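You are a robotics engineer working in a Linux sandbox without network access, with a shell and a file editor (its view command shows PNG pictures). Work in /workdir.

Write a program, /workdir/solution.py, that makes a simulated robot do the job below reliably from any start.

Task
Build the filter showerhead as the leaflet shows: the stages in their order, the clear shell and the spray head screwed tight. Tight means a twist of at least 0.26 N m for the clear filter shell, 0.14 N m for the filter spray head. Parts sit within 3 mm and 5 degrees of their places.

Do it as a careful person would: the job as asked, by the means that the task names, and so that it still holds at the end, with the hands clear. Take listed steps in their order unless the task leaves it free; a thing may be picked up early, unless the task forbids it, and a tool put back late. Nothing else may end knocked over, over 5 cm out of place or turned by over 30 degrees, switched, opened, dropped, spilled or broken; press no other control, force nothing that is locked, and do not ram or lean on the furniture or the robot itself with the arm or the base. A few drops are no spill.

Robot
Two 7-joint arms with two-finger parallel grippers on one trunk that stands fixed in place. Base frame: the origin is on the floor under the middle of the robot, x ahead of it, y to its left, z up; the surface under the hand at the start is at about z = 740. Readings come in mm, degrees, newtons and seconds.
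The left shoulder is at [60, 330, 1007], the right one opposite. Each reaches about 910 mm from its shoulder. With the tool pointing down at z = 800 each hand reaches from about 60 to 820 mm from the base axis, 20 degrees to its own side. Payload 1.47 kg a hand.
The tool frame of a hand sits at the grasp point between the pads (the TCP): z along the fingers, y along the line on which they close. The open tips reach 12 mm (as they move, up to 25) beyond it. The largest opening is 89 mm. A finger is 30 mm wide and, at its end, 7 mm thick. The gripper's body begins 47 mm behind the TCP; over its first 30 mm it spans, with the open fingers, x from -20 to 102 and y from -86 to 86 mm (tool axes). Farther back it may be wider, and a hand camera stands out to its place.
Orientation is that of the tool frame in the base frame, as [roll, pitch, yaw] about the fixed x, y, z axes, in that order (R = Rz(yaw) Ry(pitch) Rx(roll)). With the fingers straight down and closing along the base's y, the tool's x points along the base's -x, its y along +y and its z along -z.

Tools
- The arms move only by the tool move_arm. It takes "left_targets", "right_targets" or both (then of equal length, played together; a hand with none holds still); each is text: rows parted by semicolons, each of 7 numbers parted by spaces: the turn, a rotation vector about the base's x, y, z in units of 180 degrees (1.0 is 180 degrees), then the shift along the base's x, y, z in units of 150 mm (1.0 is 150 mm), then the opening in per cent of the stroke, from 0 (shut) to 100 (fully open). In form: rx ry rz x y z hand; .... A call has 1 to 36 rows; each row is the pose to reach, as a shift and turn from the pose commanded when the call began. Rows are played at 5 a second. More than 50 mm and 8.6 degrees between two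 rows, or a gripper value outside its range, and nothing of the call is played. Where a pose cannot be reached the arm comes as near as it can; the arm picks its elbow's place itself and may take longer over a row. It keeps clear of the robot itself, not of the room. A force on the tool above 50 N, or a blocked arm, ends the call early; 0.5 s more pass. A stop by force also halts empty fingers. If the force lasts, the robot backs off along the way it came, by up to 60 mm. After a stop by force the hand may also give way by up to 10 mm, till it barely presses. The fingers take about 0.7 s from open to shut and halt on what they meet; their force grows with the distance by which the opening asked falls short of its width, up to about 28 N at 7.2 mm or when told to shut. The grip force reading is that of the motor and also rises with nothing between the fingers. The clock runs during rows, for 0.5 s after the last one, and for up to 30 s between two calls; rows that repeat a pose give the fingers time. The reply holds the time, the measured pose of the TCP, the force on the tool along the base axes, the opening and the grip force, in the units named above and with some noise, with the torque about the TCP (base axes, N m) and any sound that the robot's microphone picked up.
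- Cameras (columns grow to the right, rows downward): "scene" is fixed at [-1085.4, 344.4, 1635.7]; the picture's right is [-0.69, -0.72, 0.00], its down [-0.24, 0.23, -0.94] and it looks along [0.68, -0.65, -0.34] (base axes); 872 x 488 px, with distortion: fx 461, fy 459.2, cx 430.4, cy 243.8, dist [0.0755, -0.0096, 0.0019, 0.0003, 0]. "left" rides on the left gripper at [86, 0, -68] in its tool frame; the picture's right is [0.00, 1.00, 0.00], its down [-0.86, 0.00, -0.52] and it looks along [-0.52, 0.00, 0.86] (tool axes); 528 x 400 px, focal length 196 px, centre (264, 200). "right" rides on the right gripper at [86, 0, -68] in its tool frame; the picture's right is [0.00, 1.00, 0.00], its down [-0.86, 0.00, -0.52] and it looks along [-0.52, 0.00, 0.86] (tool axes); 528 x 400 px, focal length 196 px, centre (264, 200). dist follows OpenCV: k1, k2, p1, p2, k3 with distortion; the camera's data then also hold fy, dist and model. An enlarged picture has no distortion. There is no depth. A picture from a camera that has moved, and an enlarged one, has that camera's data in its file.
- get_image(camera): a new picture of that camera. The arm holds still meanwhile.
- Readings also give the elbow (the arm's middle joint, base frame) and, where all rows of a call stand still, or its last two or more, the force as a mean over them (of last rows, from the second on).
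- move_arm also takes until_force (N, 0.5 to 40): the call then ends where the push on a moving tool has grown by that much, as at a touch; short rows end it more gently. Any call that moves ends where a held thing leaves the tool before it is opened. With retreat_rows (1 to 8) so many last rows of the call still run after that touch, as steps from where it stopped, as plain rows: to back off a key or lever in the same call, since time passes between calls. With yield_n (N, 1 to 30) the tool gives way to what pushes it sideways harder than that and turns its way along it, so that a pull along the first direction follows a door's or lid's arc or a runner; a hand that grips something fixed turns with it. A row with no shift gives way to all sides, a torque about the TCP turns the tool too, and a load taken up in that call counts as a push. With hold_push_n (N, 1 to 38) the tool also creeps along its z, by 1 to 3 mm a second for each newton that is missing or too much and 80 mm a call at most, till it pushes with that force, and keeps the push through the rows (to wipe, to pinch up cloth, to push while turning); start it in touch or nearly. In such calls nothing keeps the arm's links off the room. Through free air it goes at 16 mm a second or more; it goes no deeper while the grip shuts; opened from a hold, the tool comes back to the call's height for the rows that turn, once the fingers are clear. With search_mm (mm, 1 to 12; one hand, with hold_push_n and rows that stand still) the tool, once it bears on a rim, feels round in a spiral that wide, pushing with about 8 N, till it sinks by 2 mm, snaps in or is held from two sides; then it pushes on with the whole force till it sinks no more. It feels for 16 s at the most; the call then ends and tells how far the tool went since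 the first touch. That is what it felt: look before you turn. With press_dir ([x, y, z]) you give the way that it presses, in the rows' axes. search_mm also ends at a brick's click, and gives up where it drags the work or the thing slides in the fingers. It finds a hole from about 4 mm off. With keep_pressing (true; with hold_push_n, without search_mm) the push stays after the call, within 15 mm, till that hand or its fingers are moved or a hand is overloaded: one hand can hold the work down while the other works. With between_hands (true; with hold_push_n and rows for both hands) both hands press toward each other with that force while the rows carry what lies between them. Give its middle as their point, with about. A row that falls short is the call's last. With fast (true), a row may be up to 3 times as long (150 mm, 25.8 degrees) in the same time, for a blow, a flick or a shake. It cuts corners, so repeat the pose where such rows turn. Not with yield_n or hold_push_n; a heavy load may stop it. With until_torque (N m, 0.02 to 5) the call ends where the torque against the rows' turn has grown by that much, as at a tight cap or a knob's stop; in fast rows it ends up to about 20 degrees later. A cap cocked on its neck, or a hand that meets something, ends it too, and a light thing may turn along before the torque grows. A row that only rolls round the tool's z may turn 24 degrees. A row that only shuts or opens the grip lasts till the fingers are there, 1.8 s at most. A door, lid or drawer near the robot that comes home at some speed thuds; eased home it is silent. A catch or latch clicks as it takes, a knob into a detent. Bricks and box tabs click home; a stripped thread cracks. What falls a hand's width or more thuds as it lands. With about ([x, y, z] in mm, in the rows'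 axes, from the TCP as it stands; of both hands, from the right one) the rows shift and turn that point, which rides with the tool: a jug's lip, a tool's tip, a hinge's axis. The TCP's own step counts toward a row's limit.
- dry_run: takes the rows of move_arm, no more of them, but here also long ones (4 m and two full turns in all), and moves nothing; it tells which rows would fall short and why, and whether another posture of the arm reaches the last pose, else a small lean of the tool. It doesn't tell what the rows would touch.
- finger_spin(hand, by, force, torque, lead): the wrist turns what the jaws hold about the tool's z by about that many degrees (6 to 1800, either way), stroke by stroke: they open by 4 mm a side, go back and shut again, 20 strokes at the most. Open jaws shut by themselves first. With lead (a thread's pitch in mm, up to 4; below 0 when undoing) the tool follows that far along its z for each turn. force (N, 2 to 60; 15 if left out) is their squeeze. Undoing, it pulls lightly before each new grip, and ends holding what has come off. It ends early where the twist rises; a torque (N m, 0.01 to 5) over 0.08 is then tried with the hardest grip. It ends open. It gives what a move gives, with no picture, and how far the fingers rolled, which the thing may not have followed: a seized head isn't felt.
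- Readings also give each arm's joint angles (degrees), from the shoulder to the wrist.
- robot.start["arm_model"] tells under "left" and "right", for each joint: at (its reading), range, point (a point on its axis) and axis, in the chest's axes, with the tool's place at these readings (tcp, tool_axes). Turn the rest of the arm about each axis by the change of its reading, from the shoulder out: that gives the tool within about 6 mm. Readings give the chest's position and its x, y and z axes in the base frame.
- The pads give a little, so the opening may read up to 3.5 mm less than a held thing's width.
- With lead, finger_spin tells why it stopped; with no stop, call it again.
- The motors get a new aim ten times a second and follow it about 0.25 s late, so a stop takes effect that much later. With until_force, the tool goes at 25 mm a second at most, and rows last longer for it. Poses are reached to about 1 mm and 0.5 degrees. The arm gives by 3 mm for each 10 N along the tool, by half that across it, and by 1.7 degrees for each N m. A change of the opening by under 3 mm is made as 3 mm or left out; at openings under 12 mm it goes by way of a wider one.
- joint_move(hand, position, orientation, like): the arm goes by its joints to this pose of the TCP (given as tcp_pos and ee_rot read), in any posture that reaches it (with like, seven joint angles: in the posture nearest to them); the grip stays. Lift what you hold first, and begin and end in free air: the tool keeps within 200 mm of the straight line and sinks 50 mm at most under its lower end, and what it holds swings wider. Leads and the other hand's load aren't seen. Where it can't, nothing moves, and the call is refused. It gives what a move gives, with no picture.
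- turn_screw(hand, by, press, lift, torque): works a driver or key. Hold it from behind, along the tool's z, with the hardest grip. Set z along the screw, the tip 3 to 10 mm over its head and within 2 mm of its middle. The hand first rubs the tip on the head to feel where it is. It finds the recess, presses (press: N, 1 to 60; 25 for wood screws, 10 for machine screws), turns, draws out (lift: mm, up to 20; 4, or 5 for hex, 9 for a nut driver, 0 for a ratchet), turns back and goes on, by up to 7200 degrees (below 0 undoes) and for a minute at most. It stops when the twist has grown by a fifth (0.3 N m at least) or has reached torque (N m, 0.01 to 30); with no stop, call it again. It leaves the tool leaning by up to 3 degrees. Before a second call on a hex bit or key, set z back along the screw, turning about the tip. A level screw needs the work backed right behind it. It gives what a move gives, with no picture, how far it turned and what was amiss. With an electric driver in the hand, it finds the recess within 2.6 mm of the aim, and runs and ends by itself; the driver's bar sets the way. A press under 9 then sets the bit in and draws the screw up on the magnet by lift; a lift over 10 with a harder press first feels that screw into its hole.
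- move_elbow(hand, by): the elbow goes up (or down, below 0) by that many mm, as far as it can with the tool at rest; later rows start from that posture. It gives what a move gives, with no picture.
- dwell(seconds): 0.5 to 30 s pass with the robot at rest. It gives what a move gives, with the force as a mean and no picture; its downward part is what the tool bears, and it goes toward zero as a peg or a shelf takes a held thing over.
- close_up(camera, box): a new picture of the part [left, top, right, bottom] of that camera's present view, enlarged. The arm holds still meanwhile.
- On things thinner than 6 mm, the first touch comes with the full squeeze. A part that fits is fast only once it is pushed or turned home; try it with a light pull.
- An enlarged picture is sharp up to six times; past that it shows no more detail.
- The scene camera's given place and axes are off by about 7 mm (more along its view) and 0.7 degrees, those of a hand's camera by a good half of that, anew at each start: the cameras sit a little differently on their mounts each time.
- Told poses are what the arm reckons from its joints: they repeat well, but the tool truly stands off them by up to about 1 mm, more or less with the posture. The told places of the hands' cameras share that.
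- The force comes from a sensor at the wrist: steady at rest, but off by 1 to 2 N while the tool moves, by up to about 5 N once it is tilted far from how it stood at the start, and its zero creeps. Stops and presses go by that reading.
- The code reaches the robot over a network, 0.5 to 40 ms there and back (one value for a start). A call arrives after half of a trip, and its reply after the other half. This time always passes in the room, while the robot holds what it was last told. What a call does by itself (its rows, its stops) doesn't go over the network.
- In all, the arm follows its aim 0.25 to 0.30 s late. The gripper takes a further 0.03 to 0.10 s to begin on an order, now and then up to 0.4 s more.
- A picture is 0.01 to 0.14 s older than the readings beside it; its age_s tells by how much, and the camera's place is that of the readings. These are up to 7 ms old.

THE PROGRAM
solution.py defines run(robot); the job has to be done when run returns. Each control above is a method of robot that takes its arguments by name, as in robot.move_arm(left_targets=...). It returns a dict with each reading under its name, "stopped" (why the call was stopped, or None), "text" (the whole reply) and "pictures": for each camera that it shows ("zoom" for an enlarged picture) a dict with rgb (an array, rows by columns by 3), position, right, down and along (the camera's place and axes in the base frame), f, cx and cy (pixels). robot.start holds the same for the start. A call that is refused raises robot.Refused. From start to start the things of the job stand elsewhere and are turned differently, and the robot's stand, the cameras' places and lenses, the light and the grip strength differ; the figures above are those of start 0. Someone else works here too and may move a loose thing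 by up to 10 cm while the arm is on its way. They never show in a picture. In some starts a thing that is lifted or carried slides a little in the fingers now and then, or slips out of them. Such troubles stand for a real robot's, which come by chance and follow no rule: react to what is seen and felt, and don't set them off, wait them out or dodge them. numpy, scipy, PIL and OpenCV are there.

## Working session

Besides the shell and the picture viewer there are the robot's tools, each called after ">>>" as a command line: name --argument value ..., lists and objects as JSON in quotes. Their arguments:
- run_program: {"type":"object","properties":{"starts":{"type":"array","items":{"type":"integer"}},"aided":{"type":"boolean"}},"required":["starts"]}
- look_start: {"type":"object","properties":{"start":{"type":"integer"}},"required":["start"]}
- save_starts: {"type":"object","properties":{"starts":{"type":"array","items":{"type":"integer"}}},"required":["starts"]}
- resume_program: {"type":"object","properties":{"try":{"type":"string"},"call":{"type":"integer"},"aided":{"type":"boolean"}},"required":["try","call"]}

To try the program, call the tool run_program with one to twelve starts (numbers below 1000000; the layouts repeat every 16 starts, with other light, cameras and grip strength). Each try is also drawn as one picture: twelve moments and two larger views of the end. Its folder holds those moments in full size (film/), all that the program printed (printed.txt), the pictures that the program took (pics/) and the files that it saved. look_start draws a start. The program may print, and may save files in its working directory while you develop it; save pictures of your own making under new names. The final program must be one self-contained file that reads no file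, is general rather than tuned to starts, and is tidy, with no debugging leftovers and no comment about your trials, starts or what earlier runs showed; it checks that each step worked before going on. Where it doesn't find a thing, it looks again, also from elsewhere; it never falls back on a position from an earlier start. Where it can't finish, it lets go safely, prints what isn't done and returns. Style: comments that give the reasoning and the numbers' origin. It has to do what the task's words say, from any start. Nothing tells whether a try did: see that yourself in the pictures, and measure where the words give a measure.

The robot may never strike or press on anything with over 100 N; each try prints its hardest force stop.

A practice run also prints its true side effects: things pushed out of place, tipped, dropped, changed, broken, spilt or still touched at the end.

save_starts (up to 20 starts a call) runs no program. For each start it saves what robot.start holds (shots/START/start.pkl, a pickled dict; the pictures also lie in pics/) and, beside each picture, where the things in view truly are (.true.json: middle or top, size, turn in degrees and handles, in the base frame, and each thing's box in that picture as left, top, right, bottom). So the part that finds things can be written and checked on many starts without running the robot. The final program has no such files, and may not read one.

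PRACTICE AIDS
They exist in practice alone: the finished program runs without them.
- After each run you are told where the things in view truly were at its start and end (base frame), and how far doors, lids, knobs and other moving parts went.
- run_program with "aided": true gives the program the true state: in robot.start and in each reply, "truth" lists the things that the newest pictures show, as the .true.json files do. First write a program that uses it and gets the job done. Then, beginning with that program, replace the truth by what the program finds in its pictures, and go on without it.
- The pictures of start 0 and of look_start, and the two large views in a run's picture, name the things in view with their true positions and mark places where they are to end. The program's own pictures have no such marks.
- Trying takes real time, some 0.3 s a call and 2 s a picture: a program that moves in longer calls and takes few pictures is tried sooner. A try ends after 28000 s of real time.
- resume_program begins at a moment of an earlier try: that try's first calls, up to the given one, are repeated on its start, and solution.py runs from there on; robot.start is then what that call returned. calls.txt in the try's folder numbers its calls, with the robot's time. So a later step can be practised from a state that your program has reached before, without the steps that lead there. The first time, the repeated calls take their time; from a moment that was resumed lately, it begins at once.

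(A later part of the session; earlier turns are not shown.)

```bash
cd /workdir && ls dev dev/src runs && cat dev/exp.sh && cat dev/src/10_head.py
```

```text
dev:
a.png
b.png
cams.py
exp.sh
exp1.py
exp2.py
exp3.py
exp4.py
expc.py
fit0.py
lib0.py
m_left.png
m_right.png
m_scene.png
mo.py
mont.py
mounts.pkl
src
t1.py
t2.py
t3.py
util.py

dev/src:
10_head.py
20_view.py
30_arm.py
90_dev.py

runs:
002_start1
003_start1
004_start1
005_start1
007_start1
007_start6
008_start6
009_start6
010_start6
011_start6
012_start6
013_start6
cd /workdir/dev; cat src/10_head.py src/20_view.py src/30_arm.py src/90_dev.py "$@" > ../solution.py
import cv2
import numpy as np
from scipy.ndimage import gaussian_filter1d
from scipy.optimize import least_squares
from scipy.spatial.transform import Rotation

UP = np.array([0.0, 0.0, 1.0])


class Failure(Exception):
    """A step can't be completed."""


# ------------------------------------------------------------------ geometry

def norm(v):
    return np.linalg.norm(v, axis=-1)


def unit(v):
    return v / np.maximum(norm(v), 1e-12)[..., None]


def level(degrees):
    """The level unit vector at this angle from the base's x."""
    t = np.radians(degrees)
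    return np.stack([np.cos(t), np.sin(t), 0 * t], -1)


def bearing(v):
    return np.degrees(np.arctan2(v[1], v[0]))


def wrap(angle, period=360.0):
    return (angle + period / 2) % period - period / 2


def turn(vector):
    """The matrix of a rotation vector in degrees."""
    return Rotation.from_rotvec(vector, degrees=True).as_matrix()


def turn_of(matrix):
    return Rotation.from_matrix(matrix).as_rotvec(degrees=True)


def angle(a, b):
    return np.degrees(np.arctan2(norm(np.cross(a, b)), a @ b))


def swing(a, b):
    """The smallest rotation that takes direction a to direction b."""
    return turn(unit(np.cross(a, b)) * angle(a, b))


def tool(heading, lean=0.0):
    """The tool's axes with the fingers down and the camera looking along heading.
    A positive lean swings the fingers forward, which lowers the camera."""
    return turn(UP * heading) @ turn([0, -lean, 0]) @ np.diag([-1.0, 1.0, -1.0])


def grid(u, v, span, step):
    """Shifts up to span along the directions u and v."""
    k = np.arange(-int(span / step), int(span / step) + 1) * step
    return (k[:, None, None] * u + k[None, :, None] * v).reshape(-1, 3)


class Pose:
    """Where a round part is: the middle of its lower end, and its axis."""

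    def __init__(self, foot, axis=UP, quality=0.0):
        self.foot, self.axis, self.quality = np.array(foot, float), unit(np.array(axis, float)), quality

    def at(self, height):
        return self.foot + self.axis * height

    def __repr__(self):
        return f"{np.round(self.foot, 2)} axis {np.round(self.axis, 3)} fit {self.quality:.2f}"
```

```bash
cd /workdir && cat dev/src/20_view.py
```

```text
# -------------------------------------------------------------------- shapes

class Shape:
    """A turned part. profile: (radius, height) corners, anticlockwise round its half section.
    creases: corners that show as a line even where they aren't on the silhouette.
    blind: corners (with the side that follows each) that don't show reliably."""

    def __init__(self, profile, creases=(), blind=()):
        self.profile, self.creases, self.blind = np.array(profile, float), creases, blind
        self.radius, self.height = self.profile.max(0)
        section = np.zeros((1300, 320), np.uint8)  # 0.1 mm cells, from 2 mm under the foot
        cv2.fillPoly(section, [np.round(self.profile * 10 + [0, 20]).astype(np.int32)], 1)
        self.section = cv2.erode(section, np.ones((3, 3)))

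    def hides(self, pose, points, eye):
        """Which of the points lie behind this part's material, seen from eye."""
        steps = np.r_[np.arange(0.5, 10, 0.5), np.arange(10, 150, 2.5)]
        q = points[:, None] + unit(eye - points)[:, None] * steps[:, None] - pose.foot
        z = q @ pose.axis
        r = np.sqrt(np.maximum((q * q).sum(-1) - z * z, 0))
        return self.section[np.clip(z * 10 + 20.5, 0, 1299).astype(int),
                            np.minimum(r * 10 + 0.5, 319).astype(int)].any(1)

    def outline(self, pose, eye, step=1.2):
        """Points and tangents of the edges seen from eye."""
        eye_z = (eye - pose.foot) @ pose.axis
        toward = eye - pose.at(eye_z)
        sides = np.roll(self.profile, -1, 0) - self.profile
        normals = unit(sides[:, ::-1] * [1, -1])
        # A side faces the eye at the azimuth t where a cos t + b > 0.
        a = normals[:, 0] * norm(toward)
        b = normals[:, 1] * (eye_z - self.profile[:, 1]) - normals[:, 0] * self.profile[:, 0]
        rows = []  # radius, height, azimuth, then the tangent: outward, around, along
        for i, (r, z) in enumerate(self.profile):
            if i in self.blind:
                continue
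            t = np.linspace(0, 2 * np.pi, int(2 * np.pi * r / step), endpoint=False)
            before, after = (a[j] * np.cos(t) + b[j] > 0 for j in (i - 1, i))
            convex = sides[i - 1, 0] * sides[i, 1] > sides[i - 1, 1] * sides[i, 0]
            shows = ((before != after) & convex) | (before & after & (i in self.creases))
            rows += [(r, z, azimuth, 0, 1, 0) for azimuth in t[shows]]
            if abs(b[i]) < abs(a[i]):
                count = int(norm(sides[i]) / step)
                rows += [(*(self.profile[i] + sides[i] * (k + 0.5) / count), way * np.arccos(-b[i] / a[i]),
                          sides[i, 0], 0, sides[i, 1]) for way in (1, -1) for k in range(count)]
        r, z, t, outward, around, along = np.array(rows).T[..., None]
        radial = np.cos(t) * unit(toward) + np.sin(t) * np.cross(pose.axis, unit(toward))
        points = pose.foot + radial * r + pose.axis * z
        tangents = unit(radial * outward + np.cross(pose.axis, radial) * around + pose.axis * along)
        seen = ~self.hides(pose, points, eye)
        return points[seen], tangents[seen]


# The kit's dimensions, measured on the parts in calibrated close-ups.
BASE = Shape([(0, 0), (13, 0), (13, 16), (26, 16), (29, 19.5), (29, 30), (24.9, 30), (24.9, 43.2), (24, 44),
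              (6, 44), (6, 119), (4, 122), (0, 122)], creases=(11,), blind=(1, 2))
SEAL = Shape([(25.8, 0), (28, 0), (28.9, 1), (29, 3), (28.3, 4), (25.3, 4.2)], creases=(5,))
SCREEN = Shape([(7.4, 0), (21.8, 0), (22.35, 0.5), (22.35, 3.4), (21.8, 4), (7.4, 4), (6.4, 2)], creases=(5,), blind=(0, 6))
STAGE = Shape([(7.8, 0), (21.7, 0), (22.5, 1), (22.5, 13), (21.7, 14), (7.8, 14), (6.4, 12.2), (6.4, 1.8)],
              creases=(5, 6))
SHELL = Shape([(0, 0), (26, 0), (29.5, 0), (29.5, 16), (27, 20), (27, 88), (23.5, 94.5), (10.4, 97), (10.4, 111),
               (0, 111)])
RESTRICTOR = Shape([(0, 0), (6, 0), (6.75, 1), (6.8, 17), (6, 18), (0, 18)])
HEAD = Shape([(0, 0), (15, 0), (15, 23), (10, 27), (10, 30), (14, 39), (28.8, 53), (29, 62.8), (27, 64.8), (25.5, 65),
              (0, 65)], creases=(9,))

SOCKET_FLATS = 27.6  # across the flats of the hexagonal socket in the board's block


# ------------------------------------------------------------------ pictures

class View:
    """A picture of a hand's camera, with the camera's place corrected by the calibration."""

    def __init__(self, picture, arm):
        self.rgb = picture["rgb"].astype(np.float32)
        self.focal, self.middle = picture["f"], np.array([picture["cx"], picture["cy"]])
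        self.told = (np.array(picture["position"], float),
                     np.array([picture["right"], picture["down"], picture["along"]]).T)
        self.hand = arm.position, arm.axes, arm.opening
        self.remount(arm.mount_error)

    def remount(self, error):
        """error: the camera's shift and turn on its mount, in its own axes."""
        self.eye, self.axes = self.told[0] + self.told[1] @ error[:3], self.told[1] @ turn(error[3:])

    def project(self, points):
        q = (points - self.eye) @ self.axes
        return self.middle + self.focal * q[..., :2] / np.maximum(q[..., 2:], 1)

    def grain(self, point):
        """The millimetres that one pixel covers at the point."""
        return (point - self.eye) @ self.axes[:, 2] / self.focal

    def pixels(self, places):
        """Interpolated colours; places has two or more leading dimensions' worth of (column, row)."""
        q = (places - 0.5).astype(np.float32).reshape(-1, places.shape[-2], 2)
        colours = cv2.remap(self.rgb, q, None, cv2.INTER_LINEAR, borderMode=cv2.BORDER_REPLICATE)
        return colours.reshape(*places.shape[:-1], 3)

    def colours(self, points):
        return self.pixels(self.project(points))

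    def shows(self, points):
        """Which points are inside the picture and not behind the camera's own hand."""
        places = self.project(points)
        shown = ((places > 4) & (places < np.array(self.rgb.shape[1::-1]) - 4)).all(-1)
        position, axes, opening = self.hand
        eye = (self.eye - position) @ axes
        rays = (points - self.eye) @ axes + 1e-9
        for box in hand_boxes(opening)[:FRONT_BOXES]:
            low, high = (box[0] - eye) / rays, (box[1] - eye) / rays
            enter, leave = np.minimum(low, high).max(-1), np.maximum(low, high).min(-1)
            shown &= ~((enter < leave) & (enter < 1) & (leave > 0))
        return shown

    def contrast(self, points, across):
        """0 to 1: how clearly the colour changes between points - across and points + across.
        Dividing by the root of the brightness evens out the sensor's grain."""
        a, b = self.colours(points + across), self.colours(points - across)
        step = norm(a - b) / np.sqrt((a + b).mean(-1) / 2 + 10)
        return step / (step + 1.5)

    def edges(self, points, tangents, reach):
        """Seeks the edge within reach (mm) of each point of an outline. Returns the directions
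        across the outline, how far along them the edge lies, and a weight for its clearness."""
        across = unit(np.cross(tangents, points - self.eye))
        places = self.project(points)
        along = unit(self.project(points + tangents * 0.01) - places)
        normal = along[:, ::-1] * [-1, 1]
        scale = ((self.project(points + across * 0.01) - places) * normal).sum(1) * 100
        width = int(np.ceil(reach * np.median(abs(scale)))) + 3
        k = np.arange(-width, width + 1)
        line = places[:, None] + normal[:, None] * k[:, None]
        colours = sum(self.pixels(line + along[:, None] * j) for j in range(-2, 3)) / 5
        slope = norm(gaussian_filter1d(colours, 1.0, axis=1, order=1))
        clear = slope / np.sqrt(gaussian_filter1d(colours.mean(2), 3, axis=1) + 10)
        peak = np.pad((slope[:, 1:-1] >= slope[:, :-2]) & (slope[:, 1:-1] > slope[:, 2:]), ((0, 0), (1, 1)))
        merit = peak * clear / (clear + 0.5) * np.exp(-(k / scale[:, None] / reach) ** 2)
        i, j = np.arange(len(points)), np.clip(merit.argmax(1), 1, 2 * width - 1)
        a, b, c = slope[i, j - 1], slope[i, j], slope[i, j + 1]
        found = merit.max(1) > 0
        offsets = found * (k[j] + 0.5 * (a - c) / np.minimum(a - 2 * b + c, -1e-6)) / scale
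        return across, offsets, found * clear[i, j] ** 2 / (clear[i, j] ** 2 + 0.25 ** 2)


def search(shape, view, poses, shifts, blur=0.7):
    """Of all the poses, moved by all the shifts, the one whose outline shows best."""
    best = None
    for pose in poses:
        points, tangents = shape.outline(pose, view.eye, shape.radius / 10)
        across = unit(np.cross(tangents, points - view.eye)) * blur
        merit = view.contrast(points + shifts[:, None], across).mean(1)
        if best is None or merit.max() > best.quality:
            best = Pose(pose.foot + shifts[merit.argmax()], pose.axis, merit.max())
    return best


def fit(shape, views, pose, slack=(5, 5, 5), tilt=5.0, keep=None):
    """Moves the pose till the part's outline lies on the pictures' edges. slack (mm along the
    base's axes) and tilt (degrees) say how far off the given pose may be; keep picks the points
    of the outline to use. The result's quality is the share of the outline that lies on an edge."""
    start, middle = pose, shape.height / 2
    stiffness = 1 / np.r_[slack, [tilt] * 3]
    grain = max(view.grain(pose.foot) for view in views)
    for reach in np.maximum([2.0, 1.4, 1.0, 0.7, 0.5, 0.5], 2.5 * grain):
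        found = []
        for view in views:
            points, tangents = shape.outline(pose, view.eye, min(1.2, shape.radius / 12))
            used = view.shows(points) & (keep(points, view) if keep else True)
            if used.sum() > 10:
                across, offsets, weights = view.edges(points[used], tangents[used], reach)
                found.append((np.c_[across, np.radians(np.cross(points[used] - pose.at(middle), across))],
                              offsets, weights))
        if not found:
            return Pose(pose.foot, pose.axis)
        slopes, offsets, weights = (np.concatenate(column) for column in zip(*found))
        moved = np.r_[pose.at(middle) - start.at(middle), turn_of(swing(start.axis, pose.axis))]
        change = np.zeros(6)
        for _ in range(5):  # Cauchy weights: edges of shadows and neighbours lose their pull
            w = weights / (1 + ((offsets - slopes @ change) / (reach / 4)) ** 2) / 0.3 ** 2
            change = np.linalg.solve(slopes.T * w @ slopes + np.diag(stiffness ** 2),
                                     slopes.T * w @ offsets - stiffness ** 2 * moved)
        axis = turn(change[3:]) @ pose.axis
        on_edge = abs(offsets - slopes @ change) < max(0.25, 0.8 * grain)
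        pose = Pose(pose.at(middle) + change[:3] - axis * middle, axis, (weights * on_edge).mean())
    return pose


def hexagon(yaw, flats, count=10):
    """Points along a level hexagon's sides (a corner lies at yaw), and their outward normals."""
    normals = np.repeat(level(yaw + 30 + 60 * np.arange(6)), count, 0)
    along = np.tile(np.linspace(-0.23, 0.23, count) * flats, 6)[:, None]
    return normals * flats / 2 + np.cross(UP, normals) * along, normals


def socket_corners(middle, yaw, flats=SOCKET_FLATS):
    return middle + level(yaw + 60 * np.arange(6)) * flats / np.sqrt(3)


def find_socket(view, guess, yaw, span):
    """The corners of the socket's rim, sought within span of guess; None where it doesn't show.
    Its size is left free, since the camera's height over it may not be known yet."""
    points, normals = hexagon(yaw, SOCKET_FLATS, 6)
    places = guess + grid(level(0), level(90), span, 0.6)
    outside, inside = (np.log(view.colours(places[:, None] + points + normals * way).mean(2) + 10)
                       for way in (0.9, -0.9))
    middle, flats = places[np.clip(outside - inside, -0.2, 0.2).mean(1).argmax()], SOCKET_FLATS
    for reach in np.maximum([1.2, 0.8, 0.5], 2 * view.grain(middle)):
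        points, normals = hexagon(yaw, flats)
        across, offsets, weights = view.edges(middle + points, np.cross(UP, normals), reach)
        slopes = np.c_[across[:, :2], np.radians(np.cross(points, across)[:, 2]), (across * normals).sum(1) / 2]
        change = np.zeros(4)
        for _ in range(5):
            w = weights / (1 + ((offsets - slopes @ change) / (reach / 5)) ** 2)
            change = np.linalg.solve(slopes.T * w @ slopes + 1e-3 * np.eye(4), slopes.T * w @ offsets)
        middle, yaw, flats = middle + [*change[:2], 0], yaw + change[2], flats + change[3]
    on_edge = (abs(offsets - slopes @ change) < reach / 3) & (weights > 0.3) & view.shows(middle + points)
    return socket_corners(middle, yaw, flats) if on_edge.mean() > 0.7 else None
```

```bash
cd /workdir && cat dev/src/30_arm.py dev/src/90_dev.py
```

```text
# ----------------------------------------------------------------- the robot

STROKE = 88.8
CAMERA = np.array([86.5, 0.5, -67.0])  # in the tool frame; its axes are right, down, along
CAMERA_AXES = np.array([[0, 1, 0], [-0.8565, 0, -0.5162], [-0.5162, 0, 0.8565]]).T
FRONT_BOXES = 7  # so many of hand_boxes lie in front of the camera


def tip(opening):
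    """How far the fingertips reach beyond the TCP: they swing on links of 55 mm,
    from 12 mm when open to 25 mm at most."""
    return np.sqrt(55 ** 2 - (opening / 2 - 8.9) ** 2) - 30


def hand_boxes(opening):
    """The hand as boxes (lowest and highest corner) in the tool frame."""
    y, z = opening / 2, tip(opening)
    finger = [((-16, y, z - 42), (16, y + 7, z)),  # pad
              ((-8, y + 7, z - 42), (8, y + 13, z - 8)),  # its backing
              ((-15, y + 2, z - 66), (15, y + 24, z - 42))]  # knuckle
    finger += [((a[0], -b[1], a[2]), (b[0], -a[1], b[2])) for a, b in finger]
    return np.array(finger + [((-21, -54, -80), (21, 54, -47)),  # palm
                              ((-8, -y - 44, -95), (8, y + 44, -45)),  # outer links
                              ((-58, -56, -150), (38, 56, -78)),  # body
                              ((70, -22, -105), (104, 22, -60)),  # camera
                              ((30, -10, -135), (90, 10, -90)),  # its strut
                              ((-48, -48, -300), (48, 48, -150))], float)  # wrist


class Arm:
    """One arm with its gripper and camera."""

    def __init__(self, robot, side):
        self.robot, self.side, self.sign = robot, side, 1 if side == "left" else -1
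        self.model = {name: np.array(value) for name, value in robot.start["arm_model"][side].items()}
        self.chest = np.array(robot.start["chest position"])
        self.lens = robot.start["pictures"][side]
        self.mount_error = np.zeros(6)
        self.gap = STROKE  # the opening asked for
        self.read(robot.start)

    def read(self, reply):
        self.reply = reply
        self.position, self.force, self.torque, self.joints, self.opening = (
            np.array(reply[f"{self.side}_{name}"], float)
            for name in ("tcp_pos", "wrist_force", "wrist_torque", "joint angles", "opening"))
        self.axes = Rotation.from_euler("xyz", reply[self.side + "_ee_rot"], degrees=True).as_matrix()
        trace(self)  #DEV
        return reply

    # -- kinematics

    def forward(self, joints):
        """The tool's place and axes at these joint angles, and each joint's point and axis."""
        rotation, shift, points, axes = np.eye(3), self.chest, [], []
        turns = turn(self.model["axis"] * (joints - self.model["at"])[:, None])
        for point, axis, own in zip(self.model["point"], self.model["axis"], turns):
            points.append(rotation @ point + shift)
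            axes.append(rotation @ axis)
            rotation, shift = rotation @ own, points[-1] - rotation @ own @ point
        return (rotation @ self.model["tcp"] + shift, rotation @ self.model["tool_axes"].T,
                np.array(points), np.array(axes))

    def winding(self, axes):
        """The hand's heading, counted toward the arm's own side from -30 to 330 degrees:
        that is the last joint's range, so a hand must never turn through -30."""
        return (self.sign * (bearing(axes[:, 1]) - 90) + 30) % 360 - 30

    def posture(self, position, axes):
        """Joint angles with the elbow up for this pose of the tool; None where it is out of
        reach or a joint would come near its end."""
        out = position - axes[:, 2] * 250 - self.chest - self.model["point"][0]
        azimuth = -self.sign * bearing(out)
        joints = np.array([azimuth, 0, 0, 115, 0, 65, azimuth - 180 + self.winding(axes)])
        freedom = np.array([1, 1, 0.3, 1, 1, 1, 1])
        for _ in range(25):
            place, frame, points, pivots = self.forward(joints)
            error = np.r_[(position - place) / 5, turn_of(axes @ frame.T)]  # 5 mm count as a degree
            if norm(error) < 0.2:
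                spare = np.minimum(joints - self.model["range"][:, 0], self.model["range"][:, 1] - joints)
                return joints if (spare > [10, 10, 10, 6, 10, 10, 15]).all() and joints[3] > 30 else None
            slopes = np.r_[np.radians(np.cross(pivots, place - points)).T / 5, pivots.T] * freedom
            change = freedom * (slopes.T @ np.linalg.solve(slopes @ slopes.T + 0.002 * np.eye(6), error))
            joints = joints + change * min(1, 25 / abs(change).max())
        return None

    # -- motion

    def play(self, rows, **options):
        """rows: (turn, shift) from the commanded pose."""
        text = "; ".join(" ".join(f"{v:.5f}" for v in (*np.divide(rotation, 180), *np.divide(shift, 150),
                                                        min(100, self.gap / STROKE * 100)))
                         for rotation, shift in rows)
        self.read(self.robot.move_arm(**{self.side + "_targets": text}, **options))
        if self.reply["stopped"] and not options:
            raise Failure("the arm was stopped on its way: " + self.reply["stopped"])
        return bool(self.reply["stopped"])

    def shift(self, by=(0, 0, 0), rotation=(0, 0, 0), step=40.0, rest=0, **options):
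        """A straight move from the commanded pose, step mm a row, then rest rows standing still."""
        count = int(np.clip(np.ceil(max(norm(by) / step, norm(rotation) / 8)), 1, 36 - rest))
        shares = [(k + 1) / count for k in range(count)] + [1] * rest
        return self.play([(np.multiply(rotation, s), np.multiply(by, s)) for s in shares], **options)

    def way(self, position, axes, step=40.0):
        """Poses along the straight way to a pose, the hand turning the way that its wrist allows."""
        twist = self.sign * (self.winding(axes) - self.winding(self.axes))
        tip_over = turn_of(turn(-UP * twist) @ axes @ self.axes.T)
        count = int(np.ceil(max(norm(position - self.position) / step, (abs(twist) + norm(tip_over)) / 8, 1)))
        return [(self.position + (position - self.position) * s, turn(UP * twist * s) @ turn(tip_over * s) @ self.axes)
                for s in np.arange(1, count + 1) / count]

    def move(self, position, axes=None, step=40.0, rest=0):
        """Through free air to a pose."""
        way = self.way(np.array(position, float), self.axes if axes is None else axes, step)
        while way:  # 20 rows stay under the half turn that a rotation vector can tell
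            part, way = way[:20], way[20:]
            rows = [(turn_of(frame @ self.axes.T), place - self.position) for place, frame in part]
            self.play(rows + rows[-1:] * (0 if way else rest))

    def settle(self, position, axes, within=0.35):
        """Moves exactly. A joint sticks till it is about 0.1 degrees off its aim, which leaves the
        tool up to a millimetre off; so the aim is nudged about until the reading is right."""
        self.move(position, axes, step=20, rest=1)
        for attempt in range(6):
            off, twist = position - self.position, turn_of(axes @ self.axes.T)
            twist = twist * (norm(twist) > 0.4)
            if norm(off * [1, 1, 0.4]) < within + 0.04 * attempt and not twist.any():
                break
            nudge = off * (0.5 if norm(off) < 1.5 else 1)
            self.play([(twist, nudge + UP * lift) for lift in (3, 1.5, 0, 0)])

    def grip(self, gap):
        self.gap = gap
        self.shift(rest=1)

    def home(self):
        """Out over the arm's own side of the table, with the elbow up and the wrist unwound."""
        position, axes = np.array([330, self.sign * 400, 1060.0]), tool(self.sign * 110)
        self.read(self.robot.joint_move(
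            hand=self.side, position=position.tolist(), like=self.posture(position, axes).tolist(),
            orientation=Rotation.from_matrix(axes).as_euler("xyz", degrees=True).tolist()))

    # -- the camera

    def look(self, point=None, radius=0.0):
        """A picture; given a point, an enlarged one of the ball with this radius round it."""
        if point is None:
            return View(self.robot.get_image(camera=self.side)["pictures"][self.side], self)
        q = ((point - self.position) @ self.axes - CAMERA) @ CAMERA_AXES - self.mount_error[:3]
        size = np.array(self.lens["rgb"].shape[1::-1])
        middle = np.array([self.lens["cx"], self.lens["cy"]]) + self.lens["f"] * q[:2] / q[2]
        share = np.clip(2 * radius * self.lens["f"] * norm(q) / q[2] ** 2 / size[1], 1 / 6, 1)
        corner = np.clip(middle - size * share / 2, 0, size * (1 - share))
        box = np.round(np.r_[corner, corner + size * share]).astype(int).tolist()
        return View(self.robot.close_up(camera=self.side, box=box)["pictures"]["zoom"], self)


def viewpoint(point, axes, distance, right=0.0, down=0.0):
    """Where the TCP has to be for the camera to see the point at this distance,
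    so many degrees right of and under the picture's middle."""
    ray = CAMERA_AXES @ unit(np.r_[np.tan(np.radians([right, down])), 1])
    return point - axes @ (CAMERA + ray * distance)




import pickle, sys
np.set_printoptions(suppress=True, precision=2, linewidth=200)
DEV = dict(n=0, truth={}, views=[])


def trace(a):
    r = a.reply
    extra = [l for l in r['text'].split('\n') if not l.startswith(('left_', 'right_', 'chest', 'time_s', 'head pan', 'stops so far')) and 'joints allow' not in l]
    f = sys._getframe(2); names = []
    while f and len(names) < 4 and f.f_code.co_name != 'run':
        if f.f_code.co_name != 'play': names.append(f.f_code.co_name)
        f = f.f_back
    print(f"  #{DEV['n']} {'<'.join(names)} {a.side[0]} t{r['time_s']} p{np.round(a.position,1)} h{a.winding(a.axes):.0f} F{a.force} T{a.torque} op{a.opening} g{r[a.side+'_gripper_force']}", *extra)


class Spy:
    def __init__(s, robot):
        s._r = robot; s.start = robot.start; s.Refused = robot.Refused; s._note(robot.start)
        if 'scene' not in robot.start['pictures'] or 'left' not in robot.start['pictures']:
            lens = dict(f=196.3, cx=264.0, cy=200.0, rgb=np.zeros((400, 528, 3), np.uint8))
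            s.start = {**robot.start, **s.dwell(seconds=0.5), 'pictures': dict(left=lens, right=lens)}
    def _note(s, r):
        for t in r.get('truth') or []:
            n = t['name'].split()
            n = n[0] if n[-1] == 'stage' else n[-1]
            if n == 'screen': n += str(sum(u['name'] == t['name'] for u in r['truth'][:r['truth'].index(t)]))
            DEV['truth'][n] = t
    def __getattr__(s, k):
        def f(**kw):
            DEV['n'] += 1
            r = getattr(s._r, k)(**kw); s._note(r); return r
        return f


_vi = View.__init__
def _init(s, pic, arm):
    _vi(s, pic, arm); s.n = DEV['n']
    DEV['views'].append(dict(n=s.n, side=arm.side, hand=s.hand, mount=arm.mount_error))
    pickle.dump(DEV['views'], open('views.pkl', 'wb'))
View.__init__ = _init


def tr(n):
    t = DEV['truth'].get(n)
    if t: print('   TRUTH', n, t['centre'], 'yaw', t['yaw'], 'tilt', t['tilt'], t['foot_top_z'])
    return t
```

```bash
cd /workdir && cat dev/exp1.py dev/expc.py dev/exp3.py dev/exp4.py dev/util.py dev/mo.py
```

```text
def calibrate(arm, guess, yaw):
    seen=[]
    for hd,lean,d,ax,ay in ((90,-30,400,0,0),(20,0,240,0,0),(90,10,270,0,-35),(135,-20,270,35,0),(135,-20,270,-35,0),(180,-10,400,0,-20),(250,0,240,0,0),(170,-25,240,0,0)):
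        R=tool(arm.sign*hd,lean); arm.move(viewpoint(guess,R,d,ax,ay),R,rest=2)
        v=arm.look(guess,40); c=find_socket(v,guess,yaw,18)
        if c is not None: seen.append((v,v.project(c)))
    def res(x):
        r=[]
        for v,o in seen:
            v.remount(x[:6]); e=(v.project(socket_corners(x[6:9],x[9]))-o)*v.grain(x[6:9]); m=e.mean(0)
            r+=[*m/.2,*((e-m)/.06).ravel()]
        return np.array(r)
    s=least_squares(res,np.r_[np.zeros(6),guess,yaw],loss='soft_l1'); print('cal',len(seen),s.x,norm(s.fun.reshape(len(seen),-1)[:,:2])*.2)
    arm.mount_error=s.x[:6]; arm.socket=s.x[6:9]; return s.x[9]
def run(robot):
    robot=Spy(robot); L,Rr=Arm(robot,'left'),Arm(robot,'right'); T=DEV['truth']
    B=T['board']; yaw=B['yaw']+90; S=np.array(B['centre'])+level(yaw)*25+UP*12
    L.home();Rr.home()
    calibrate(L,S,yaw);L.home();yaw=calibrate(Rr,S,yaw)
    a=Rr; P=Pose(np.array(T['base']['centre'])-UP*61); byaw=tr('base')['yaw']
    for hd in (-90,-150):
        R=tool(hd,10); a.move(viewpoint(P.at(8),R,260,0,25)+UP*100,R); a.move(viewpoint(P.at(8),R,260,0,25),R,rest=2); a.look(P.at(8),30); a.shift(UP*100)
    R=tool(-90); a.move(P.at(165),R,rest=2); v=a.look(P.at(60),60); P=fit(BASE,[v],P); print(P)
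    a.gap=40; a.settle(P.at(150),R); a.shift(-UP*60,step=10,until_force=6); a.grip(0); a.shift(UP*140,rest=2)
    v=a.look(a.position-UP*50,50); Q=fit(BASE,[v],Pose(a.position-UP*90)); print(Q,a.position); tr('base')
    g=(Q.foot-a.position)@a.axes; ga=Q.axis@a.axes
    a.move(a.socket+UP*300)
    R2=tool(270,59); L.move(viewpoint(a.position-UP*90,R2,200,0,10),R2,rest=2); L.look(a.position-UP*85,30); L.home()
    R=tool(-90+wrap(yaw-90-byaw,60)); R=swing(R@ga,UP)@R
    a.move(a.socket+UP*30-R@g,R); a.settle(a.socket+UP*3-R@g,R); a.look(a.socket,50); tr('base')
    a.shift(-UP*22,step=2,until_force=5); tr('base'); a.look(a.socket,50); tr('base')
    a.grip(40); a.shift(UP*70,rest=2); v=a.look(a.socket+UP*45,60); print(fit(BASE,[v],Pose(a.socket-UP*16))); tr('base')
def setup(robot):
    robot=Spy(robot); L,R=Arm(robot,'left'),Arm(robot,'right')
    L.mount_error=np.array([-1.07,1.82,2.77,-0.31,-0.07,0.2]);L.socket=np.array([469.2,-39.74,763.2])
    R.mount_error=np.array([0.1,-1.45,1.39,-0.07,0.08,-0.08]);R.socket=np.array([468.93,-40.37,764.75])
    return robot,L,R
def ring(a,name,shape,P,hd,lean,h,reach,seat,hd2,stop):
    R=tool(hd,lean);w=2*shape.radius;t=np.radians(abs(lean))
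    m=4+(reach-4)/(np.cos(t)+np.sin(t)); g=np.array([-16+m if lean else 0,0,tip(w)-m])
    a.gap=w+20; a.move([*a.position[:2],930]); a.move([*P.foot[:2],930],R); a.move(P.at(h+50)-R@g,R,rest=2)
    v=a.look(P.at(h),40); P=fit(shape,[v],P); print(name,'lying',P); tr(name)
    a.settle(P.at(h+15)-R@g,R); a.shift(-UP*15,step=5,until_force=6); a.grip(55.5 if name=='seal' else 0); a.shift(UP*20,step=5); a.move([*a.position[:2],930])
    held=Pose(g+R.T@(-UP*h),R.T@UP)
    R=tool(hd2,lean); B=Pose(a.socket-UP*16)
    a.move(B.at(140)+level(hd2)*(45 if lean==0 else 55)-R@held.foot,R,rest=2)
    v=a.look(B.at(90),50); B=fit(BASE,[v],B,(1,1,1),1,keep=lambda p,v:p[:,2]>748+seat-.5); print('tube',B)
    Q=Pose(a.position+a.axes@held.foot,a.axes@held.axis);v=a.look(Q.at(h),38); Q2=fit(shape,[v],Q); print('held',Q,'->',Q2); tr(name)
    assert Q2.quality>.3 and B.quality>.4
    held=Pose((Q2.foot-a.position)@a.axes,Q2.axis@a.axes)
    R=swing(R@held.axis,B.axis)@R
    a.move(B.at(140)-R@held.foot,R); a.settle(B.at(125)-R@held.foot,R)
    if name=='seal': a.settle(B.at(50)-R@held.foot,R); a.look(B.at(48),45)
    a.shift(B.at(seat+stop)-R@held.foot-a.position,step=5,until_force=8);a.look(B.at(seat),45); tr(name)
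    a.grip(w+10); a.shift(UP*110,rest=2); a.look(B.at(seat),45); tr(name);tr('base')
def run(robot):
    robot,L,R=setup(robot); R.home()
    ring(L,'seal',SEAL,Pose([359,84.5,755]),180,-30,2,7,30,110,7)
    ring(L,'screen0',SCREEN,Pose([359,175,756]),90,-30,2,7,44,110,6)
    L.home()
    ring(R,'cotton',STAGE,Pose([578,-199,748]),-40,0,10,5,48,-90,2)
    R.home()
    ring(L,'copper',STAGE,Pose([507,267,740]),90,0,10,7,62,90,1);L.home()
    ring(R,'carbon',STAGE,Pose([386,-134,748]),-180,0,10,7,76,-90,1);R.home()
    ring(L,'mineral',STAGE,Pose([477,158,748]),90,0,10,7,90,90,1);L.home()
    ring(R,'screen1',SCREEN,Pose([359,-255,756]),-90,0,2,6,104,-90,5)
def run(robot):
    robot,L,R=setup(robot); a=L
    for g in (55,52,49,46):
        a.grip(66); a.grip(g); a.shift(UP*15,step=5,rest=3); a.look(a.position-UP*18,38); tr('seal'); a.shift(-UP*15,step=5)
import json,cv2,numpy as np
def load(f):
    if f.endswith('.png'): f=f[:-4]
    p={k:(np.array(v) if isinstance(v,list) else v) for k,v in json.load(open(f+'.json')).items()}
    p['rgb']=cv2.imread(f+'.png')[:,:,::-1].copy(); return p
def proj(pic,P):
    d=np.asarray(P,float)-pic['position']; z=d@pic['along']
    return np.stack([pic['cx']+pic['f']*(d@pic['right'])/z,pic['cy']+pic['f']*(d@pic['down'])/z],-1)
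def ortho(pic,O,U,V,ur,vr,s=10,grid=10,gain=1):
    u=np.arange(ur[0],ur[1],1/s);v=np.arange(vr[1],vr[0],-1/s)
    P=np.array(O,float)+u[None,:,None]*np.array(U,float)+v[:,None,None]*np.array(V,float)
    q=(proj(pic,P)-0.5).astype(np.float32)
    im=cv2.remap(pic['rgb'][:,:,::-1],q[...,0],q[...,1],cv2.INTER_CUBIC)
    im=np.clip(im*float(gain),0,255).astype(np.uint8)
    o=im.copy()
    for a in range(int(np.ceil(ur[0]/grid))*grid,int(ur[1])+1,grid):
        x=int(round((a-ur[0])*s));cv2.line(o,(x,0),(x,im.shape[0]),(0,255,0),1);cv2.putText(im,str(a),(x+2,12),0,.4,(0,0,255),1);cv2.putText(o,str(a),(x+2,12),0,.4,(0,0,255),1)
    for a in range(int(np.ceil(vr[0]/grid))*grid,int(vr[1])+1,grid):
        y=int(round((vr[1]-a)*s));cv2.line(o,(0,y),(im.shape[1],y),(0,255,0),1);cv2.putText(im,str(a),(0,y-2),0,.4,(0,0,255),1);cv2.putText(o,str(a),(0,y-2),0,.4,(0,0,255),1)
    return cv2.addWeighted(im,.7,o,.3,0)
import sys,cv2,numpy as np,glob,os
# mo.py out cols [rot] files...
out=sys.argv[1];cols=int(sys.argv[2]);fs=sys.argv[3:]
rot=False;sc=1
while fs[0] in('rot',) or fs[0].startswith('x'):
    if fs[0]=='rot': rot=True
    else: sc=float(fs[0][1:])
    fs=fs[1:]
ims=[]
for f in fs:
    im=cv2.imread(f)
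    if rot: im=im[::-1,::-1].copy()
    if ims: im=cv2.resize(im,ims[0].shape[1::-1],interpolation=cv2.INTER_AREA if sc<1 else cv2.INTER_CUBIC)
    else: im=cv2.resize(im,None,fx=sc,fy=sc,interpolation=cv2.INTER_AREA if sc<1 else cv2.INTER_CUBIC)
    lab=os.path.basename(f)[:-4]
    if len({os.path.dirname(g) for g in fs})>1: lab=f.split('/')[1]+' '+lab
    cv2.putText(im,lab,(3,14),0,0.45,(0,255,0),1); ims.append(im)
while len(ims)%cols: ims.append(ims[0]*0)
cv2.imwrite(out,np.vstack([np.hstack(ims[r:r+cols]) for r in range(0,len(ims),cols)]))
```

```bash
cd /workdir && ls runs/013_start6 runs/013_start6/pics && cat runs/013_start6/printed.txt | cut -c1-220 && python3 dev/mo.py dev/a.png 2 runs/013_start6/pics/*zoom.png; ls runs/012_start6/pics; cat runs/012_start6/calls.txt | tail -30 | cut -c1-200
```

```text
runs/013_start6:
calls.txt
film
film.png
pics
printed.txt
solution.py
views.pkl

runs/013_start6/pics:
106_zoom.json
106_zoom.png
112_zoom.json
112_zoom.png
118_zoom.json
118_zoom.png
124_zoom.json
124_zoom.png
  #1 __init__<setup l t122.0 p[360.3  84.6 774.7] h180 F[-0.1 -0.3  0. ] T[0.04 0.   0.04] op78.0 g0.1
  #1 __init__<setup r t122.0 p[ 330.8 -399.1 1059.7] h110 F[ 0.  -0.6 -0.1] T[ 0.09 -0.02  0.  ] op40.0 g0.1
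  #2 shift<grip l t123.2 p[360.4  84.6 774.7] h180 F[-0.2 -0.4  0. ] T[ 0.05 -0.01  0.04] op66.0 g0.1
  #3 shift<grip l t124.3 p[360.4  84.6 774.7] h180 F[-0.3 -0.2  0.1] T[ 0.04 -0.02  0.03] op55.2 g0.3
  #4 shift l t126.1 p[360.   84.5 789.5] h180 F[ 0.1 -0.2 -0.3] T[ 0.02 -0.01  0.02] op54.8 g0.0
   TRUTH seal [359.0, 84.0, 757.0] yaw -90.0 tilt 0 [755.0, 759.0]
  #6 shift l t127.9 p[361.   84.4 782.6] h180 F[-7.8  4.7 31.1] T[0.32 0.25 0.17] op59.6 g12.3
  #7 shift<grip l t130.3 p[360.1  83.  785.4] h180 F[ 0.  -0.2  0. ] T[ 0.03 -0.01  0.02] op65.6 g0.1
  #8 shift<grip l t131.5 p[359.9  82.9 785.8] h180 F[-0.1 -0.1  2.4] T[0.04 0.   0.03] op52.0 g0.5
  #9 shift l t133.2 p[360.2  84.6 789.3] h180 F[-0.2 -0.3 -0.2] T[ 0.02 -0.04  0.03] op51.6 g0.0
   TRUTH seal [359.0, 84.0, 757.0] yaw -90.0 tilt 0 [755.0, 759.0]
  #11 shift l t134.4 p[361.1  84.1 783.3] h180 F[-7.   4.5 33.2] T[0.47 0.21 0.1 ] op56.4 g11.4
  #12 shift<grip l t136.9 p[360.7  83.6 785.9] h180 F[-0.1 -0.2 -0.1] T[ 0.02 -0.03  0.03] op65.6 g0.1
  #13 shift<grip l t138.1 p[360.6  83.2 786.3] h180 F[-0.6 -1.2  1.2] T[-0.03 -0.04  0.01] op48.8 g1.0
  #14 shift l t139.8 p[360.   84.8 789. ] h180 F[-0.2 -0.2 -0.1] T[ 0.02 -0.05  0.03] op48.4 g0.0
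   TRUTH seal [359.0, 85.0, 757.0] yaw -90.0 tilt 0 [755.0, 759.0]
  #16 shift l t141.0 p[360.4  83.5 784. ] h180 F[-7.3  3.9 34. ] T[0.57 0.22 0.06] op52.8 g11.2
  #17 shift<grip l t143.5 p[360.3  83.6 786.2] h180 F[ 0.1 -0.3  0. ] T[0.04 0.01 0.03] op66.4 g0.2
  #18 shift<grip l t144.7 p[360.3  83.2 786.7] h180 F[-0.5 -1.7  1.6] T[-0.07 -0.02  0.02] op46.0 g0.2
  #19 shift l t146.4 p[359.7  84.7 789.8] h180 F[-0.3 -0.3 -0.2] T[ 0.03 -0.06  0.04] op45.6 g0.1
   TRUTH seal [358.0, 84.0, 757.0] yaw -90.0 tilt 0 [755.0, 759.0]
  #21 shift l t147.6 p[360.6  81.6 783. ] h180 F[-5.3  0.7 29.1] T[ 0.42  0.1  -0.09] op48.4 g6.5
087_zoom.json
087_zoom.png
094_zoom.json
094_zoom.png
106_zoom.json
106_zoom.png
107_zoom.json
107_zoom.png
57 91.7 s close_up
58 95.2 s joint_move
59 96.7 s move_arm
60 97.9 s move_arm
61 98.9 s move_arm
62 99.8 s move_arm
63 100.8 s move_arm
64 100.8 s close_up
65 102.3 s move_arm
66 102.3 s close_up
67 103.5 s move_arm
68 104.9 s move_arm
69 104.9 s close_up
70 105.9 s dwell
71 108.4 s joint_move
72 109.8 s move_arm
73 112.9 s move_arm
74 114.5 s move_arm
75 114.5 s close_up
76 115.8 s move_arm
77 117.1 s move_arm
78 118.5 s move_arm
79 119.8 s move_arm
80 121.0 s move_arm
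81 122.9 s move_arm
82 124.3 s move_arm
83 125.7 s move_arm
84 128.4 s move_arm
85 128.4 s close_up
86 128.5 s close_up
```

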